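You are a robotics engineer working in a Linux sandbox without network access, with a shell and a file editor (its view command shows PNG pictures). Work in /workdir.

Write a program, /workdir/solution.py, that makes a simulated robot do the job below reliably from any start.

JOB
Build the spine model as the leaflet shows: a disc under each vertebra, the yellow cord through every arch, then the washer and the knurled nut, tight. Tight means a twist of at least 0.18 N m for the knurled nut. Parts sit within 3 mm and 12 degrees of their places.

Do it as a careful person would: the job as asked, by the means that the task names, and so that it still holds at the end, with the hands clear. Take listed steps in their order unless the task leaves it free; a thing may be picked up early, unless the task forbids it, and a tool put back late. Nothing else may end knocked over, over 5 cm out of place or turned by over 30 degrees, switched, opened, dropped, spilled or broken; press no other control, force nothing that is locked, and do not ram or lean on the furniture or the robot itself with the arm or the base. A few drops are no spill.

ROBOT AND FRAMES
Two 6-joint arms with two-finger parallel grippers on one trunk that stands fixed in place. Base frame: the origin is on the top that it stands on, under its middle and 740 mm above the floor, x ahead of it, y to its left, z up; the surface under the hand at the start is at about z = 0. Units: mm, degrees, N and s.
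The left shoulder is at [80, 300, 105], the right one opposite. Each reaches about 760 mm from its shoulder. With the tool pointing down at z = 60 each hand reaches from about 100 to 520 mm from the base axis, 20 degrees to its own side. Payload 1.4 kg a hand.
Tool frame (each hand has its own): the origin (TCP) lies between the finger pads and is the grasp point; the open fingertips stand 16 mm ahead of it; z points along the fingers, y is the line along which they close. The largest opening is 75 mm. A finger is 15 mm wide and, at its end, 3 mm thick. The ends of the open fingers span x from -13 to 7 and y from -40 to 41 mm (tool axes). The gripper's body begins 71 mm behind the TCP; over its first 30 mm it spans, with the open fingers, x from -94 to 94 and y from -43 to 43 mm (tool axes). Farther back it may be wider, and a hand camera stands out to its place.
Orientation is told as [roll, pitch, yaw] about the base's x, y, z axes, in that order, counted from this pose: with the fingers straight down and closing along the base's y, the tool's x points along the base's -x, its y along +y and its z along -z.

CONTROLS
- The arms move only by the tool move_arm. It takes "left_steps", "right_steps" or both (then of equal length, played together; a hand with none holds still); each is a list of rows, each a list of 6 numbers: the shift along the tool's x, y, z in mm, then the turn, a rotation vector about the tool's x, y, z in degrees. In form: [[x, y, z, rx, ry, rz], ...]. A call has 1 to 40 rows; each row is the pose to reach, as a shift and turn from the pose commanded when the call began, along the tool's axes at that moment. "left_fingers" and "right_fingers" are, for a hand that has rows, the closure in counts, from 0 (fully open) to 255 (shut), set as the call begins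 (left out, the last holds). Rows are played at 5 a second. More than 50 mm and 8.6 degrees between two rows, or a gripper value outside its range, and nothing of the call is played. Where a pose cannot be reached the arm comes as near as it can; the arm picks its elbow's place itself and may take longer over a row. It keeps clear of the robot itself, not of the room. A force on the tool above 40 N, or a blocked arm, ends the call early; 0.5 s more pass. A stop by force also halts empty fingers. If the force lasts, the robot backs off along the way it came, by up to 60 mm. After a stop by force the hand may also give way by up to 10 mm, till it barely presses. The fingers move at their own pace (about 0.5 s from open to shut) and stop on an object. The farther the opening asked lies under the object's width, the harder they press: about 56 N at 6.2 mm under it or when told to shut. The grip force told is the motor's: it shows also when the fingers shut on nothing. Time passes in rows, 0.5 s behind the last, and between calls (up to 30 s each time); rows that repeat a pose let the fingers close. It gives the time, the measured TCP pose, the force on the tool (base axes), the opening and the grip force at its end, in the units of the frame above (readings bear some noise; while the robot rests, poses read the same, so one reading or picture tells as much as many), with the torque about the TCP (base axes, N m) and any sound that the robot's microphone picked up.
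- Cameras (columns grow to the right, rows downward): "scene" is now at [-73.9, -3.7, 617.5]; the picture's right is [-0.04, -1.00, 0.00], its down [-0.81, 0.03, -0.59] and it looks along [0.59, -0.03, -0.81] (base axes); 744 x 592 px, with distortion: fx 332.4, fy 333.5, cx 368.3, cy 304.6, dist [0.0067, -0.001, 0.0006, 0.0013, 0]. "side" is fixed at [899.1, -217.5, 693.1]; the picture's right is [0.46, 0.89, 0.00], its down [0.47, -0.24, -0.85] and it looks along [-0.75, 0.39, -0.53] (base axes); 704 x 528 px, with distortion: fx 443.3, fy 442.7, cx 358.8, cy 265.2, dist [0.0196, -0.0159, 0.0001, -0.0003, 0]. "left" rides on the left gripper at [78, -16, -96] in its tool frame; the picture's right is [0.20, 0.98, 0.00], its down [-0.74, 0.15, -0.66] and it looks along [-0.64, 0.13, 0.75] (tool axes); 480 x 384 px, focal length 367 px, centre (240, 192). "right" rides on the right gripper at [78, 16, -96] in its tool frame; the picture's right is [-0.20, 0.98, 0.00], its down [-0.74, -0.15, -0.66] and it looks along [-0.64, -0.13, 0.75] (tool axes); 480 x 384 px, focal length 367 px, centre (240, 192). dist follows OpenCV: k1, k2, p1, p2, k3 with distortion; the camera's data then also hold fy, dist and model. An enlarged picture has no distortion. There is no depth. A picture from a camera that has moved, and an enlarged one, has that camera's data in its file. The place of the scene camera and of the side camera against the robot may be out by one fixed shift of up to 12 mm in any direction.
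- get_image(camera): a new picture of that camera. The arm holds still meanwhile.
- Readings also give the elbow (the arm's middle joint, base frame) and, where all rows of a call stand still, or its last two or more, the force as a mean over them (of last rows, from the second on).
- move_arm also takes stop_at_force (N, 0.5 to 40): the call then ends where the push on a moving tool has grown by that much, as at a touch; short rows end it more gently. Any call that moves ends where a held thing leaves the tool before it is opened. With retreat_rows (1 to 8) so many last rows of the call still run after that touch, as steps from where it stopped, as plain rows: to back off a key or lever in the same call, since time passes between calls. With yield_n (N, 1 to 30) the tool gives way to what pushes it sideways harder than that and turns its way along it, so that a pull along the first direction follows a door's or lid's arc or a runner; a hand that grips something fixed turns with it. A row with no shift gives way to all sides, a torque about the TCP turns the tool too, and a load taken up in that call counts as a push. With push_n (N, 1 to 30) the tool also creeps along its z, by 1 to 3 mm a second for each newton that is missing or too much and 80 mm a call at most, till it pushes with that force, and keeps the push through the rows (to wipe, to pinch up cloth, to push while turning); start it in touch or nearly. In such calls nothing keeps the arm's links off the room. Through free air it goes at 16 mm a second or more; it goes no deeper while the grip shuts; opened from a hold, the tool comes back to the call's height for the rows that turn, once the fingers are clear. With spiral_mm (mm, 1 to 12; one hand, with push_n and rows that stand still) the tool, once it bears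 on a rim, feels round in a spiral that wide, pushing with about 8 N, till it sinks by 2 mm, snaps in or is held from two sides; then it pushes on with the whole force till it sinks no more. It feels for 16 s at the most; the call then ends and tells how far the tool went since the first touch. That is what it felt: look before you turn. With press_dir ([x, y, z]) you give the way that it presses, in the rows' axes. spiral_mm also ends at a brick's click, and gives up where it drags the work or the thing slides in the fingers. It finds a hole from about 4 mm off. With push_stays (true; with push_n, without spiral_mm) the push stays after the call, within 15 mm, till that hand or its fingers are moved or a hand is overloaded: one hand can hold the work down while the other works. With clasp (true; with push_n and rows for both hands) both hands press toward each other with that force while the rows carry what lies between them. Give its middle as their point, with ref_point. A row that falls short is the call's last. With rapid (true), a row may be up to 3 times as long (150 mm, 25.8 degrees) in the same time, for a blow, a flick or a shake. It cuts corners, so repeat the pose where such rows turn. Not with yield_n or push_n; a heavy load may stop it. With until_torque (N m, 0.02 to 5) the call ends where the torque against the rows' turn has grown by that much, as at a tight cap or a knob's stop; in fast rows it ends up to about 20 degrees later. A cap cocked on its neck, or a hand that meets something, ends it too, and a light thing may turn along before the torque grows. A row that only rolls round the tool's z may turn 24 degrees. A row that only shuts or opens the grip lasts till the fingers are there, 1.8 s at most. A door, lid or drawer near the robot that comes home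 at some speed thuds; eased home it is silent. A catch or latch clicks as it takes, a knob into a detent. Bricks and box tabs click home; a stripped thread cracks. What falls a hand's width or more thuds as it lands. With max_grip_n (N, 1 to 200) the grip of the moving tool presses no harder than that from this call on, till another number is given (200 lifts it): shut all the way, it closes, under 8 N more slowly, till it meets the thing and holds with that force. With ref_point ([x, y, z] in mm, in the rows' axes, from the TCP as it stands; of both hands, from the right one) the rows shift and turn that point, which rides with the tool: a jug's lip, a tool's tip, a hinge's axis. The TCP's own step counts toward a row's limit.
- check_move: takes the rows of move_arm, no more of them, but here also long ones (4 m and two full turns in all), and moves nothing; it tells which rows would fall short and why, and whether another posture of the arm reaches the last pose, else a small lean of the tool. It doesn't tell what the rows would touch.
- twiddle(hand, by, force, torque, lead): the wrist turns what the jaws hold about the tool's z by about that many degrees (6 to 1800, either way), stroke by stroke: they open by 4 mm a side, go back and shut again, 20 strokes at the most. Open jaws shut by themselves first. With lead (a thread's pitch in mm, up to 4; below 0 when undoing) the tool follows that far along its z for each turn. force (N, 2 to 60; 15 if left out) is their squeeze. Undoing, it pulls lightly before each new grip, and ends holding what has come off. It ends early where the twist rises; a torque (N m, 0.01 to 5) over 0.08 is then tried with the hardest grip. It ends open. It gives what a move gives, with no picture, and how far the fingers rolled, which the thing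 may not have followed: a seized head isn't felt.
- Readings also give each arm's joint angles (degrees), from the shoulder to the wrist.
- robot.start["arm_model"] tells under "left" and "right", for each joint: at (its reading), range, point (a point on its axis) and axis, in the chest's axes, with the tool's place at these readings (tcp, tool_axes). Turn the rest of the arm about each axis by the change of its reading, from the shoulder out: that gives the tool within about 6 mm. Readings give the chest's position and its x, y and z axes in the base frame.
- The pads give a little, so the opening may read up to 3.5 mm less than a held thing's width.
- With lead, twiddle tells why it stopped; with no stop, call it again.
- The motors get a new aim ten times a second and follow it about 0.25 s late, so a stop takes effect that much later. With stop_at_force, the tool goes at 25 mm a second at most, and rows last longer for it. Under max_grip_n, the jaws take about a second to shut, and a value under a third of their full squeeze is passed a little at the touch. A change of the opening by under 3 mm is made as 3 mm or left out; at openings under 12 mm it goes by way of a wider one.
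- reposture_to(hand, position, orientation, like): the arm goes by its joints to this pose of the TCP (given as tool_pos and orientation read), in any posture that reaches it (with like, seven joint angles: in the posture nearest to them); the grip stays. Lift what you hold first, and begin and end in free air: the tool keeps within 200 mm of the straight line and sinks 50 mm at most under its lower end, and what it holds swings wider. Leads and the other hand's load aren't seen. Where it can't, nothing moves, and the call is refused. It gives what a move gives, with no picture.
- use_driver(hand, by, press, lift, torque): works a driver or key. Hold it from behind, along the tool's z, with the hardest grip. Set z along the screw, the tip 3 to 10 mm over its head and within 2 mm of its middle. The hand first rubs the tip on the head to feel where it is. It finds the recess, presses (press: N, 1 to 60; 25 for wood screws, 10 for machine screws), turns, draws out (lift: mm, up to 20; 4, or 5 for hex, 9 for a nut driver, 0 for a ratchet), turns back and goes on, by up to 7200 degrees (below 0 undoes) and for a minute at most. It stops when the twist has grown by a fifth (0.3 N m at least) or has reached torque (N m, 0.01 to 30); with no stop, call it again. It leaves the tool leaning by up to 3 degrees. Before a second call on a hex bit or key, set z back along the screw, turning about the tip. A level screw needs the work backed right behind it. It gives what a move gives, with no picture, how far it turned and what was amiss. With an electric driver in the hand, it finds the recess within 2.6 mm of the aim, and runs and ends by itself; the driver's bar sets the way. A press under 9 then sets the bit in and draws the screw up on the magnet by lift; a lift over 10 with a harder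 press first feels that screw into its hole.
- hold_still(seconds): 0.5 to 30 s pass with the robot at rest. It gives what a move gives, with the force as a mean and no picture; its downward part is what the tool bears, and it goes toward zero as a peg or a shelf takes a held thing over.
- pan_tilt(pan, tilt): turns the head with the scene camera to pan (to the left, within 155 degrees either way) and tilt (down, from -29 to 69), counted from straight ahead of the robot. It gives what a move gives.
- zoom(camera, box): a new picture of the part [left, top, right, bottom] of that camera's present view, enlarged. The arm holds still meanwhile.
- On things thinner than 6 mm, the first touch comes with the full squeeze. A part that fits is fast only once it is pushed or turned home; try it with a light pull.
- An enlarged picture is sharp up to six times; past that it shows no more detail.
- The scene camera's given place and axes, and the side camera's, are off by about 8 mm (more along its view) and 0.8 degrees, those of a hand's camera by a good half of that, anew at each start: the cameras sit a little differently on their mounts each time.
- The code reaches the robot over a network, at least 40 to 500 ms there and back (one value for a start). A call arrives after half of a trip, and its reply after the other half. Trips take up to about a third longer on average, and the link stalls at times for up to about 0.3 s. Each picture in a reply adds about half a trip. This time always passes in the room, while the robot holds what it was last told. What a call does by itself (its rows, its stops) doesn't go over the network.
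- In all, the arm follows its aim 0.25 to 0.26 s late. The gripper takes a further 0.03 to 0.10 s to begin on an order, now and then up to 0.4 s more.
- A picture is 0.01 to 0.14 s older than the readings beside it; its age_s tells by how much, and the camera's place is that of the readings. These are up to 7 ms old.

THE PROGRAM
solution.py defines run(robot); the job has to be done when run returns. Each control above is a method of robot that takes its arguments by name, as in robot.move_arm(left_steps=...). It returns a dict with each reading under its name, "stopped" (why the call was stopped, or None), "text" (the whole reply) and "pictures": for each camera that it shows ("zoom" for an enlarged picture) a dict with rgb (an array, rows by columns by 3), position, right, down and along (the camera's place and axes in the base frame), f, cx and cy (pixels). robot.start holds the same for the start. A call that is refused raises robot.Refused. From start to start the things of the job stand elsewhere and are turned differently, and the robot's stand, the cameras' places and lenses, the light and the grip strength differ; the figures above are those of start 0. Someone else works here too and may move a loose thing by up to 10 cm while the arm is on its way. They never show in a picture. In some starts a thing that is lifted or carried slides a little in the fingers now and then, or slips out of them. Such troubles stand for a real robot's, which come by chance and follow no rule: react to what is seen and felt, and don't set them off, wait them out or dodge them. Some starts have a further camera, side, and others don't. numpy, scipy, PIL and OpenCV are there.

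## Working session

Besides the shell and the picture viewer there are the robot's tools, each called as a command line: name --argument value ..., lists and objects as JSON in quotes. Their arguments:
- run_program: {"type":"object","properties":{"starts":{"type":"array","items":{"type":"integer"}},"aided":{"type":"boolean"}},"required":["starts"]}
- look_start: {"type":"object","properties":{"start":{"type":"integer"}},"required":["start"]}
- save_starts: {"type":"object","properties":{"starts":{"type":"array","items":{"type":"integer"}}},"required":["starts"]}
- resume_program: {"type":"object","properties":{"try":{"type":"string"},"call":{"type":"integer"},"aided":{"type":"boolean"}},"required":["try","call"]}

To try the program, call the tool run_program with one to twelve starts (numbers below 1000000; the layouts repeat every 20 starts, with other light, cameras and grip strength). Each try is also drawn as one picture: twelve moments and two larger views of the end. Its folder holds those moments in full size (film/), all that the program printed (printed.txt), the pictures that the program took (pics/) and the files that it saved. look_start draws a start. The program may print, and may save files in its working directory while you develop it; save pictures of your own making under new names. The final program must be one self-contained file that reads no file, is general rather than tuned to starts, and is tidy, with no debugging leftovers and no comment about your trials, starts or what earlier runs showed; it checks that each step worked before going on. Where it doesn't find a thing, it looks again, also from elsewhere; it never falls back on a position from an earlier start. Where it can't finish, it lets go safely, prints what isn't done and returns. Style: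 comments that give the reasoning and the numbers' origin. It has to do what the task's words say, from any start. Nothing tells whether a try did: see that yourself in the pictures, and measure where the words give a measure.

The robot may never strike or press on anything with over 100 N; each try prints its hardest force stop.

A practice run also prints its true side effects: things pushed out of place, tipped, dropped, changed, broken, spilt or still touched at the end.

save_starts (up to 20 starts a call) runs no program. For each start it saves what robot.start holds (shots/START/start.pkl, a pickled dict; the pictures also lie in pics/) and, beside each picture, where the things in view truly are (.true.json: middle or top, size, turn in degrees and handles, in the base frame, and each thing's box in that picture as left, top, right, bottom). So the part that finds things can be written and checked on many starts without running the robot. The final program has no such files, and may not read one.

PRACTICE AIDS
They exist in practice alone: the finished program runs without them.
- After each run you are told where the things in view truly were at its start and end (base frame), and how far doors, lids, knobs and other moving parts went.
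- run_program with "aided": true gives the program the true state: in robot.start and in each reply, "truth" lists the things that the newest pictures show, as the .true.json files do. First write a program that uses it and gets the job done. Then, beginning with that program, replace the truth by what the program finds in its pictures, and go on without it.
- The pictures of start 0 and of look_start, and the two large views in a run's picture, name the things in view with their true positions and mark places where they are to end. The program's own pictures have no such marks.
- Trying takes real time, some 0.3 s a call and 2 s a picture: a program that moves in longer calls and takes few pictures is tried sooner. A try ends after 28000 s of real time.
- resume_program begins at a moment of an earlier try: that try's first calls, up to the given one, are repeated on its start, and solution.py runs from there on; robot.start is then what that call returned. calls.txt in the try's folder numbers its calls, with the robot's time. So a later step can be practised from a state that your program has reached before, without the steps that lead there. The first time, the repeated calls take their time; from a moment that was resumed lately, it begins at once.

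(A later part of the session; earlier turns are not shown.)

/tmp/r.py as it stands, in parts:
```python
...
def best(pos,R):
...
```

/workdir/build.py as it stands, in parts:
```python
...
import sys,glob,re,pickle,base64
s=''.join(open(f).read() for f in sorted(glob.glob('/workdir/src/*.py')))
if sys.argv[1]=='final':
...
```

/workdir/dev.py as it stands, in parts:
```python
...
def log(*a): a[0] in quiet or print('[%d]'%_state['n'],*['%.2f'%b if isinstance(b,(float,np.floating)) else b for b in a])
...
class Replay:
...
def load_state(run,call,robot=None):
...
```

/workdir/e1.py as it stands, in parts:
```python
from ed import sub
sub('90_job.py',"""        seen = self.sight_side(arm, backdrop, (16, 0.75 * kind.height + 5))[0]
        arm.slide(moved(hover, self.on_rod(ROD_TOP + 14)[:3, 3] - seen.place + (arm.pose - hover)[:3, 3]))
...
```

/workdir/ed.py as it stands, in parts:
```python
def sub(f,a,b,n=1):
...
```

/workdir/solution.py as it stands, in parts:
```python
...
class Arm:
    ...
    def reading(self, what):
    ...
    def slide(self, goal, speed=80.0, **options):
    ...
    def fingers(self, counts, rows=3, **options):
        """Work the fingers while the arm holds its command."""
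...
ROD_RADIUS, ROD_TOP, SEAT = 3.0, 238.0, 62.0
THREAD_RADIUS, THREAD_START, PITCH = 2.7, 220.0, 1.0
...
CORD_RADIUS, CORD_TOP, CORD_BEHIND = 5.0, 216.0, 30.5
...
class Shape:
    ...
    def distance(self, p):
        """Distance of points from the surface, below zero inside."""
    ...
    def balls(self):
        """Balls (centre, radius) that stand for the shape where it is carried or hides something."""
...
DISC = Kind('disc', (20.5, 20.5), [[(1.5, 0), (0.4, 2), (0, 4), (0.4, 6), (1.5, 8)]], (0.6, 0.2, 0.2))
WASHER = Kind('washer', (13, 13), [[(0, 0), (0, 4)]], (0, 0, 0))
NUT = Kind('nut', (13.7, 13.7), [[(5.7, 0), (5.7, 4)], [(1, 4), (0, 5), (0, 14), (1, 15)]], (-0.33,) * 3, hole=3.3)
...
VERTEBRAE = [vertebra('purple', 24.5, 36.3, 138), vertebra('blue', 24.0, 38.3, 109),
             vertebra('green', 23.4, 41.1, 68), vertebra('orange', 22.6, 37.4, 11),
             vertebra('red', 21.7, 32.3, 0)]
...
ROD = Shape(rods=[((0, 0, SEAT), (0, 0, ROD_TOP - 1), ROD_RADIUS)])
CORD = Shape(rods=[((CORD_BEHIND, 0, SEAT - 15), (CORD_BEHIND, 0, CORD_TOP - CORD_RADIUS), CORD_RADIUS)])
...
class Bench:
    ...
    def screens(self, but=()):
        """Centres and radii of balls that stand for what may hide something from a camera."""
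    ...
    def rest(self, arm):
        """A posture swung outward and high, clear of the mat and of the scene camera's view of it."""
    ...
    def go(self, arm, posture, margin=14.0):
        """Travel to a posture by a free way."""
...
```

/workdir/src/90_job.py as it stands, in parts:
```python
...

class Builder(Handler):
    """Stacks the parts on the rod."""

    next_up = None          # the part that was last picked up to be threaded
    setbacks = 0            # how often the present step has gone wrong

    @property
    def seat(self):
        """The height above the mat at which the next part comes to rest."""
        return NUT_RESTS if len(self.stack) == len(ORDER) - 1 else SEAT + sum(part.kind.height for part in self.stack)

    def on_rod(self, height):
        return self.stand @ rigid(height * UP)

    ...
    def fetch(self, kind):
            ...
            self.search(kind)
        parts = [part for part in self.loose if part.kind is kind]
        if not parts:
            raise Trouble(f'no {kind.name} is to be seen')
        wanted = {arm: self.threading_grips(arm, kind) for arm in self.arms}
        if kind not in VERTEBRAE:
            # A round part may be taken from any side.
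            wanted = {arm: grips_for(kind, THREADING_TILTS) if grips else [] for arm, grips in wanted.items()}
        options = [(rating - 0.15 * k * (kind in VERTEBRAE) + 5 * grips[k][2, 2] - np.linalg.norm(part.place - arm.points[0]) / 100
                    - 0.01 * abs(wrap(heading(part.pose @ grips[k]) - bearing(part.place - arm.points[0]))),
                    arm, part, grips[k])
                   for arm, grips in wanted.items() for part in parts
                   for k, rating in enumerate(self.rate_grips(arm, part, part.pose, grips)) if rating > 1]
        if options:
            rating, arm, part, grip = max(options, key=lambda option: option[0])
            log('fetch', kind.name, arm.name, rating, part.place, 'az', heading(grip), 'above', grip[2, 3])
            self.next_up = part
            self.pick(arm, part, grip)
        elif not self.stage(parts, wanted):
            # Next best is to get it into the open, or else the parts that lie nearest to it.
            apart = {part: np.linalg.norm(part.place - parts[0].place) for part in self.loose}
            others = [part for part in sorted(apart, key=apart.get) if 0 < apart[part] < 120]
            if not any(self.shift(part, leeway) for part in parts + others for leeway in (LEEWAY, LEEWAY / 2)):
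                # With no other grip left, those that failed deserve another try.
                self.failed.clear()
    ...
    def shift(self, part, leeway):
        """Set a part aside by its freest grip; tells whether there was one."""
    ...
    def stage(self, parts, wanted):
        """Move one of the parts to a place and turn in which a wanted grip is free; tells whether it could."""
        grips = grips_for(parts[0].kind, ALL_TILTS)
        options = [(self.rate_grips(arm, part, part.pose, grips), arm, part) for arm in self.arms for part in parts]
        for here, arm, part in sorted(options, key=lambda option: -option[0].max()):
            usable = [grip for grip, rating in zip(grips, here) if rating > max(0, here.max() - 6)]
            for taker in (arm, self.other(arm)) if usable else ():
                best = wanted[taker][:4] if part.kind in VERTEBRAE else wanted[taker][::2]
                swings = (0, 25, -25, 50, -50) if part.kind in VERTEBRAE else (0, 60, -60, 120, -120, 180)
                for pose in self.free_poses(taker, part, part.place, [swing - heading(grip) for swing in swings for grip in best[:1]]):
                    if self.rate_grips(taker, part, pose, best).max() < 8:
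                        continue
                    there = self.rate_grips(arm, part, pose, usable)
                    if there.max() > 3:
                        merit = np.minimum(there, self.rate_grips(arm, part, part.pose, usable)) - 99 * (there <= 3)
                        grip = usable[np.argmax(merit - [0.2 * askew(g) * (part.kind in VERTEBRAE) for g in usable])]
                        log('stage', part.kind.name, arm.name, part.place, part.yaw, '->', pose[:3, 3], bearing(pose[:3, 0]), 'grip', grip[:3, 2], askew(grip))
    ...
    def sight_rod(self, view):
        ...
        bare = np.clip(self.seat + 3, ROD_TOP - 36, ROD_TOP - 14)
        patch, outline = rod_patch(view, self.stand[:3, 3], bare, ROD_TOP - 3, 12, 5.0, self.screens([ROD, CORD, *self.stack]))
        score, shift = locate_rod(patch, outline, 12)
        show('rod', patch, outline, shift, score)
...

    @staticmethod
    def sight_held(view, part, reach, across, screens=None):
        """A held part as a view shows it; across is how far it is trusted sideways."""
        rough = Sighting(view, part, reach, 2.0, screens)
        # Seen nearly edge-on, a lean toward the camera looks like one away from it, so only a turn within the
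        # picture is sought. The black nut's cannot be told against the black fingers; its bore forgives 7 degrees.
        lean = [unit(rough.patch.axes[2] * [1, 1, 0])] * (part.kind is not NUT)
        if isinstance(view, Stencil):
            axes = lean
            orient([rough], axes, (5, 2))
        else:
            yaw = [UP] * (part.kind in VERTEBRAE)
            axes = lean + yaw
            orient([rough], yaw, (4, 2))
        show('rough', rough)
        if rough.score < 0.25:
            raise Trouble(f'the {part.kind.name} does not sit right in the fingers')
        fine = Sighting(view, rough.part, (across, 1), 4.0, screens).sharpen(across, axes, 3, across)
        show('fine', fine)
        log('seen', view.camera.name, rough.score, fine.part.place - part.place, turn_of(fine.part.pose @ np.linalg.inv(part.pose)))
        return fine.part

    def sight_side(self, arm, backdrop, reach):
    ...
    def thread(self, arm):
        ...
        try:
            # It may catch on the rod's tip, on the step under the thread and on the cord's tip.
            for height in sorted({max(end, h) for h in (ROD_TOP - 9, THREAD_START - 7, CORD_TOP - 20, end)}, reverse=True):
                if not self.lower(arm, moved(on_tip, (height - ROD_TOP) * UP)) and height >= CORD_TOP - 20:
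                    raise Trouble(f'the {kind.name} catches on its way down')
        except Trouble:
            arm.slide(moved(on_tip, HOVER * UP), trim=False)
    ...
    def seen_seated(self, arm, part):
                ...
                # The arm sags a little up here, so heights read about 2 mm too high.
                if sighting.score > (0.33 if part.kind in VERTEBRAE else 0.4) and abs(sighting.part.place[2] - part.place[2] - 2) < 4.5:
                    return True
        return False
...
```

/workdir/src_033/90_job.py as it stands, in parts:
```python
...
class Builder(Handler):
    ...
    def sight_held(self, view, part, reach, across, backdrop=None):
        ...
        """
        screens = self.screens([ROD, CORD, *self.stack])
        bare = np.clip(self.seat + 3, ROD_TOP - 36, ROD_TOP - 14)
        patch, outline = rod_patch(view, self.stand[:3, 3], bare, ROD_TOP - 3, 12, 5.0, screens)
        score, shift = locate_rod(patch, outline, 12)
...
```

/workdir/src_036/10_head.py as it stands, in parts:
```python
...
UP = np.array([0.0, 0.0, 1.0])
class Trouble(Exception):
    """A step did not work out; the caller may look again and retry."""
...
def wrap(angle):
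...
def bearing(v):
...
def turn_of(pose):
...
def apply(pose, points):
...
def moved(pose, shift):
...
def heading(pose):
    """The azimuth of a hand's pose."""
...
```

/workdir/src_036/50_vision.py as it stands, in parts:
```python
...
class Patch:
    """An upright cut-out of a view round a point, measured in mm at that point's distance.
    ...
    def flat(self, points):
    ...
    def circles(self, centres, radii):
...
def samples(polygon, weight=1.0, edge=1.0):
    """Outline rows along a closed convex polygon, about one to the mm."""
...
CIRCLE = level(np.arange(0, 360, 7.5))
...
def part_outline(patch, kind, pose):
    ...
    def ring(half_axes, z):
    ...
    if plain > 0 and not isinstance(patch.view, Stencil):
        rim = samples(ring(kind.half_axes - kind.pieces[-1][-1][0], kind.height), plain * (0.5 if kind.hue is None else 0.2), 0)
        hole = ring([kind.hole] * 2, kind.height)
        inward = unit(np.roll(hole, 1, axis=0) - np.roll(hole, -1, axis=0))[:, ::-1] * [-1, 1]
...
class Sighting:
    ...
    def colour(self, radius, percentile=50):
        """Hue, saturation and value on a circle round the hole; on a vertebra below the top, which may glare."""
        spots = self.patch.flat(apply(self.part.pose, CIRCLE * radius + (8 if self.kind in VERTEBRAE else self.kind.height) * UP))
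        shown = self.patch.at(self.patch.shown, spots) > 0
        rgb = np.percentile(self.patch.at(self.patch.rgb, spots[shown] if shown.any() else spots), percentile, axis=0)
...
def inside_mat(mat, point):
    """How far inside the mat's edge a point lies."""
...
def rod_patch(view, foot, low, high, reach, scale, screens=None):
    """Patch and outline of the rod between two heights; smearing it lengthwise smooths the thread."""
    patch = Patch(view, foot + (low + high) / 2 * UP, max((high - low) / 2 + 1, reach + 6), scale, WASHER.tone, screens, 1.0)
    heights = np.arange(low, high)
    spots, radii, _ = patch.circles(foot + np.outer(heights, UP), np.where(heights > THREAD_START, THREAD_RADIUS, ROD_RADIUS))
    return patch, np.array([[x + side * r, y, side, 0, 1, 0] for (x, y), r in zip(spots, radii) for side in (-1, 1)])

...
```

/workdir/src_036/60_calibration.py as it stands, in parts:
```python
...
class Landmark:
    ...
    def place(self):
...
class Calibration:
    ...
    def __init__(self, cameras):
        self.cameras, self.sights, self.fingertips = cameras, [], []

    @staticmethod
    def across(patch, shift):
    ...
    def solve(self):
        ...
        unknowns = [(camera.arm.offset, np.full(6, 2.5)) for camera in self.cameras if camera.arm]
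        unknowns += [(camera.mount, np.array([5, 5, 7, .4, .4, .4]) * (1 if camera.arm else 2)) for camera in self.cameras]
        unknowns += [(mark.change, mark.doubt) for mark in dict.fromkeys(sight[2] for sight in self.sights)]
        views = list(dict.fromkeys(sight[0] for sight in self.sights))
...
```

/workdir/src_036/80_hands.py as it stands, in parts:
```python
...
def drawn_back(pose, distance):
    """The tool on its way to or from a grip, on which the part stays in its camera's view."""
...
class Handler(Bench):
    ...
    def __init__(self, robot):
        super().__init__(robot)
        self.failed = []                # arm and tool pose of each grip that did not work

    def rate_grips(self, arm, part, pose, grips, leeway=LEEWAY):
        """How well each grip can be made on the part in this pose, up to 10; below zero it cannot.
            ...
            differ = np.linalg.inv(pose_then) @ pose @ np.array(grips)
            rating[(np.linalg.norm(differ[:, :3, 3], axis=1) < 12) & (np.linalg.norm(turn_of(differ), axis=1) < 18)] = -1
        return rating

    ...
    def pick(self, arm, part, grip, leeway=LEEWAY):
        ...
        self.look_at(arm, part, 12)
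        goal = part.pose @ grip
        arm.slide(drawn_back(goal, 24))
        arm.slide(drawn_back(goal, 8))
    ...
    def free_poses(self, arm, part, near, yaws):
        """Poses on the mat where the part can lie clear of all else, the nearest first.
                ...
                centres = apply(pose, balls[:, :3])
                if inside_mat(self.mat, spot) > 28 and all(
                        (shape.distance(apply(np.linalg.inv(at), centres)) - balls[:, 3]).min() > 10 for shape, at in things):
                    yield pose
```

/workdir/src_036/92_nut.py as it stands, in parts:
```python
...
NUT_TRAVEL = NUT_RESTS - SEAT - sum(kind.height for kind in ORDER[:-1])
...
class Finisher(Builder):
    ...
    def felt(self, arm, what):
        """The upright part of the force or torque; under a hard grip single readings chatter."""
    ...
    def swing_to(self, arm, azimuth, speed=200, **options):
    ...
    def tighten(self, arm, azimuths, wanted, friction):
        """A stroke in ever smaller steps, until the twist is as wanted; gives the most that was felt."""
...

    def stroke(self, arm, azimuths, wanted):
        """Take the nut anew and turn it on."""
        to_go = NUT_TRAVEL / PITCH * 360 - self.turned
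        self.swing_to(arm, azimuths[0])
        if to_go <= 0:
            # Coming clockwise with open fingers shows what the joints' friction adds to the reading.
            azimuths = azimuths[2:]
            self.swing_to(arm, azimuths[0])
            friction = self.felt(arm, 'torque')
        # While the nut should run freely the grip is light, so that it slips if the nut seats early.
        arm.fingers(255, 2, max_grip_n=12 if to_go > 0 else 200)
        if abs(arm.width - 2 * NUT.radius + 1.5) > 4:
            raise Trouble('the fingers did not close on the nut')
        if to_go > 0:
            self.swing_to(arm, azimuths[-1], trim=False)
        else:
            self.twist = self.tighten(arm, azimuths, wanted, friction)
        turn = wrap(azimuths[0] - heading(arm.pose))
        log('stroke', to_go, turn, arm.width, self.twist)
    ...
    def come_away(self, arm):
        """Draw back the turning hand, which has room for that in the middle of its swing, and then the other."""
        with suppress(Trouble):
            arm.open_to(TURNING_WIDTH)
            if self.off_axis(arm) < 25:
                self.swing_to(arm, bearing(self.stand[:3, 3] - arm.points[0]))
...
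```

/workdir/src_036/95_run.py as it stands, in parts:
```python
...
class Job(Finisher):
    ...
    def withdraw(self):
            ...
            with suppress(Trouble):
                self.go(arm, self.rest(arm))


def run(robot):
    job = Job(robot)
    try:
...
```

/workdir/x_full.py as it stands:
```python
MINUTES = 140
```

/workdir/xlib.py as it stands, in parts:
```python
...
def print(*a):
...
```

```bash
cd /workdir && cat > /tmp/e.py <<'EOF'
import sys; sys.path.insert(0,'/workdir')
from ed import sub
# washer aim
sub('80_hands.py','''        self.failed = []                # arm and tool pose of each grip that did not work
''','''        self.failed = []                # arm and tool pose of each grip that did not work
        self.setbacks = 0               # how often the present step has gone wrong
''')
sub('90_job.py','''    next_up = None          # the part that was last picked up to be threaded
    setbacks = 0            # how often the present step has gone wrong
''','''    next_up = None          # the part that was last picked up to be threaded
''')
sub('80_hands.py','''        goal = part.pose @ grip
        arm.slide(drawn_back(goal, 24))''','''        # Fingers that come 2 mm too high ride over the thin washer, while a touch of the mat does no harm.
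        goal = moved(part.pose @ grip, -min(1.2 * (part.kind is WASHER) + 0.7 * self.setbacks, 2.5) * UP)
        arm.slide(drawn_back(goal, 24))''')
# long lines
sub('80_hands.py','''            rating[(np.linalg.norm(differ[:, :3, 3], axis=1) < 12) & (np.linalg.norm(turn_of(differ), axis=1) < 18)] = -1
''','''            shifts, turns = np.linalg.norm([differ[:, :3, 3], turn_of(differ)], axis=2)
            rating[(shifts < 12) & (turns < 18)] = -1
''')
sub('80_hands.py','''                if inside_mat(self.mat, spot) > 28 and all(
                        (shape.distance(apply(np.linalg.inv(at), centres)) - balls[:, 3]).min() > 10 for shape, at in things):
''','''                gaps = (shape.distance(apply(np.linalg.inv(at), centres)) - balls[:, 3] for shape, at in things)
                if inside_mat(self.mat, spot) > 28 and all(gap.min() > 10 for gap in gaps):
''')
sub('50_vision.py','''        rim = samples(ring(kind.half_axes - kind.pieces[-1][-1][0], kind.height), plain * (0.5 if kind.hue is None else 0.2), 0)
''','''        weight = plain * (0.5 if kind.hue is None else 0.2)
        rim = samples(ring(kind.half_axes - kind.pieces[-1][-1][0], kind.height), weight, 0)
''')
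sub('50_vision.py','''        spots = self.patch.flat(apply(self.part.pose, CIRCLE * radius + (8 if self.kind in VERTEBRAE else self.kind.height) * UP))
''','''        height = 8 if self.kind in VERTEBRAE else self.kind.height
        spots = self.patch.flat(apply(self.part.pose, CIRCLE * radius + height * UP))
''')
sub('50_vision.py','''    patch = Patch(view, foot + (low + high) / 2 * UP, max((high - low) / 2 + 1, reach + 6), scale, WASHER.tone, screens, 1.0)
    heights = np.arange(low, high)
    spots, radii, _ = patch.circles(foot + np.outer(heights, UP), np.where(heights > THREAD_START, THREAD_RADIUS, ROD_RADIUS))
''','''    half, heights = max((high - low) / 2 + 1, reach + 6), np.arange(low, high)
    patch = Patch(view, foot + (low + high) / 2 * UP, half, scale, WASHER.tone, screens, 1.0)
    spots, radii, _ = patch.circles(foot + np.outer(heights, UP),
                                    np.where(heights > THREAD_START, THREAD_RADIUS, ROD_RADIUS))
''')
sub('60_calibration.py','''        unknowns += [(camera.mount, np.array([5, 5, 7, .4, .4, .4]) * (1 if camera.arm else 2)) for camera in self.cameras]
''','''        unknowns += [(camera.mount, np.array([5, 5, 7, 0.4, 0.4, 0.4]) * (1 if camera.arm else 2))
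                     for camera in self.cameras]
''')
sub('60_calibration.py','''        self.cameras, self.sights, self.fingertips = cameras, [], []
''','''        self.cameras, self.sights, self.fingertips = cameras, [], []
        self.stray = np.inf             # by how many mrad a line of sight typically misses
''')
sub('90_job.py','''        options = [(rating - 0.15 * k * (kind in VERTEBRAE) + 5 * grips[k][2, 2] - np.linalg.norm(part.place - arm.points[0]) / 100
                    - 0.01 * abs(wrap(heading(part.pose @ grips[k]) - bearing(part.place - arm.points[0]))),
                    arm, part, grips[k])
                   for arm, grips in wanted.items() for part in parts
                   for k, rating in enumerate(self.rate_grips(arm, part, part.pose, grips)) if rating > 1]
        if options:
            rating, arm, part, grip = max(options, key=lambda option: option[0])
            log('fetch', kind.name, arm.name, rating, part.place, 'az', heading(grip), 'above', grip[2, 3])
''','''        options = [(rating - 0.15 * k * (kind in VERTEBRAE) - awkwardness(arm, part, grips[k]), arm, part, grips[k])
                   for arm, grips in wanted.items() for part in parts
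                   for k, rating in enumerate(self.rate_grips(arm, part, part.pose, grips)) if rating > 1]
        if options:
            _, arm, part, grip = max(options, key=lambda option: option[0])
            log('fetch', kind.name, arm.name, _, part.place, 'az', heading(grip), 'above', grip[2, 3])
''')
sub('90_job.py','''

class Builder(Handler):''','''

def awkwardness(arm, part, grip):
    """A small count against steep fingers, a long reach and a wrist turned aside, to choose among free grips."""
    reach = part.place - arm.points[0]
    return -5 * grip[2, 2] + (np.linalg.norm(reach) + abs(wrap(heading(part.pose @ grip) - bearing(reach)))) / 100


class Builder(Handler):''')
sub('90_job.py','''                for pose in self.free_poses(taker, part, part.place, [swing - heading(grip) for swing in swings for grip in best[:1]]):
''','''                yaws = [swing - heading(grip) for swing in swings for grip in best[:1]]
                for pose in self.free_poses(taker, part, part.place, yaws):
''')
sub('90_job.py','''        patch, outline = rod_patch(view, self.stand[:3, 3], bare, ROD_TOP - 3, 12, 5.0, self.screens([ROD, CORD, *self.stack]))
''','''        screens = self.screens([ROD, CORD, *self.stack])
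        patch, outline = rod_patch(view, self.stand[:3, 3], bare, ROD_TOP - 3, 12, 5.0, screens)
''')
sub('90_job.py','''        try:
            # It may catch on the rod's tip, on the step under the thread and on the cord's tip.
            for height in sorted({max(end, h) for h in (ROD_TOP - 9, THREAD_START - 7, CORD_TOP - 20, end)}, reverse=True):
''','''        # It may catch on the rod's tip, on the step under the thread and on the cord's tip.
        stops = [height for height in (ROD_TOP - 9, THREAD_START - 7, CORD_TOP - 20) if height > end]
        try:
            for height in stops + [end]:
''')
sub('90_job.py','''                if sighting.score > (0.33 if part.kind in VERTEBRAE else 0.4) and abs(sighting.part.place[2] - part.place[2] - 2) < 4.5:
''','''                above = sighting.part.place[2] - part.place[2] - 2
                if sighting.score > (0.33 if part.kind in VERTEBRAE else 0.4) and abs(above) < 4.5:
''')
sub('92_nut.py','''    def stroke(self, arm, azimuths, wanted):
        """Take the nut anew and turn it on."""
        to_go = NUT_TRAVEL / PITCH * 360 - self.turned
        self.swing_to(arm, azimuths[0])
        if to_go <= 0:
            # Coming clockwise with open fingers shows what the joints' friction adds to the reading.
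            azimuths = azimuths[2:]
            self.swing_to(arm, azimuths[0])
            friction = self.felt(arm, 'torque')
        # While the nut should run freely the grip is light, so that it slips if the nut seats early.
        arm.fingers(255, 2, max_grip_n=12 if to_go > 0 else 200)
        if abs(arm.width - 2 * NUT.radius + 1.5) > 4:
            raise Trouble('the fingers did not close on the nut')
        if to_go > 0:
            self.swing_to(arm, azimuths[-1], trim=False)
        else:
            self.twist = self.tighten(arm, azimuths, wanted, friction)
''','''    @staticmethod
    def grip_nut(arm, squeeze):
        arm.fingers(255, 2, max_grip_n=squeeze)
        if abs(arm.width - 2 * NUT.radius + 1.5) > 4:
            raise Trouble('the fingers did not close on the nut')

    def stroke(self, arm, azimuths, wanted):
        """Take the nut anew and turn it on."""
        to_go = NUT_TRAVEL / PITCH * 360 - self.turned
        self.swing_to(arm, azimuths[0])
        if to_go > 0:
            # While the nut should run freely the grip is light, so that it slips if the nut seats early.
            self.grip_nut(arm, 12)
            self.swing_to(arm, azimuths[-1], trim=False)
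        else:
            # Coming clockwise with open fingers shows what the joints' friction adds to the reading.
            azimuths = azimuths[2:]
            self.swing_to(arm, azimuths[0])
            friction = self.felt(arm, 'torque')
            self.grip_nut(arm, 200)
            self.twist = self.tighten(arm, azimuths, wanted, friction)
''')
sub('95_run.py','''            with suppress(Trouble):
                self.go(arm, self.rest(arm))
''','''            try:
                self.go(arm, self.rest(arm))
            except Trouble as trouble:
                print(f'Not done: the {arm.name} hand is not back at rest, as {trouble}.')
''')
import glob,re
for f in sorted(glob.glob('/workdir/src/*.py'))[1:]:
    s=open(f).read().strip('\n'); open(f,'w').write('\n\n'+s+'\n')
f='/workdir/src/10_head.py'; s=open(f).read().strip('\n'); open(f,'w').write(s+'\n')
EOF
python3 /tmp/e.py && python3 build.py final && awk 'length>120{print FILENAME":"FNR": "length}' solution.py; python3 -m pyflakes solution.py 2>&1 | head; python3 -m pycodestyle --max-line-length=120 solution.py 2>&1 | head
cat > t23.py <<'EOF'
from dev import *
for run,call in (("036_start93",309),("035_start73",298)):
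    J=load_state(run,call,Replay(run))
    J.failed=[]
    part=[p for p in J.loose if p.kind is DISC][0]
    def pick(arm,part,grip,leeway):
        arm.load,arm.grip=(part,np.linalg.inv(grip)),grip; J.loose.remove(part)
    J.pick=pick
    J.put_down=lambda arm,pose:print('put',pose[:3,3],bearing(pose[:3,0]),J.rate_grips(arm,part,pose,[arm.grip]))
    print(run,part.place)
    J.shift(part,7)
EOF
python3 t23.py; time ./kt
```

```text
2155 lines
python3.13: No module named pyflakes
python3.13: No module named pycodestyle
036_start93 [600.14 301.37  -0.56]
[0] shift disc left 7 5.02 [-0.5  -0.07 -0.86] 0.00
put [341.51 187.59  10.  ] -21.76706426504256 [10.]
035_start73 [609.69 304.89  -4.66]
[0] shift disc left 7 5.73 [-0.5  -0.07 -0.86] 0.00
put [342.69 188.8   10.  ] -21.44832311139552 [10.]

 layout 0;stage purple r;stage orange l;cpu 13;
 layout 1;stage green l;stage orange l;cpu 11;
 layout 2;stage orange l;cpu 11;
 layout 3;stage orange l;cpu 11;
 layout 4;stage purple r;stage blue l;stage orange l;stage red l;cpu 19;
 layout 5;shift purple right 14.00 10.50 [-0.5   0.   -0.87] -180.00;stage purple r;stage orange l;cpu 14;
 layout 6;stage orange l;cpu 10;
 layout 7;stage orange l;cpu 10;
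 layout 8;stage orange l;cpu 10;
 layout 9;stage orange l;shift disc left 7.00 7.31 [-0.5   0.   -0.87] 160.00;cpu 12;
 layout 10;stage orange l;cpu 10;
 layout 11;stage green l;cpu 13;
 layout 12;stage orange l;cpu 10;
 layout 13;shift disc left 7.00 3.08 [-0.71 -0.   -0.71] 140.00;cpu 11;
 layout 14;stage orange l;cpu 10;
 layout 15;cpu 10;
 layout 16;stage orange l;stage disc r;cpu 12;
 layout 17;stage green l;stage orange l;cpu 12;
 layout 18;stage purple r;cpu 11;
 layout 19;stage orange l;cpu 10;
real	2m1.672s
user	3m49.008s
sys	0m2.507s
```

```bash
cd /workdir && echo "MINUTES = 170" > x_full.py && python3 build.py dev x_full.py && rm -rf src_037 && cp -r src src_037
```

```text
2272 lines
```

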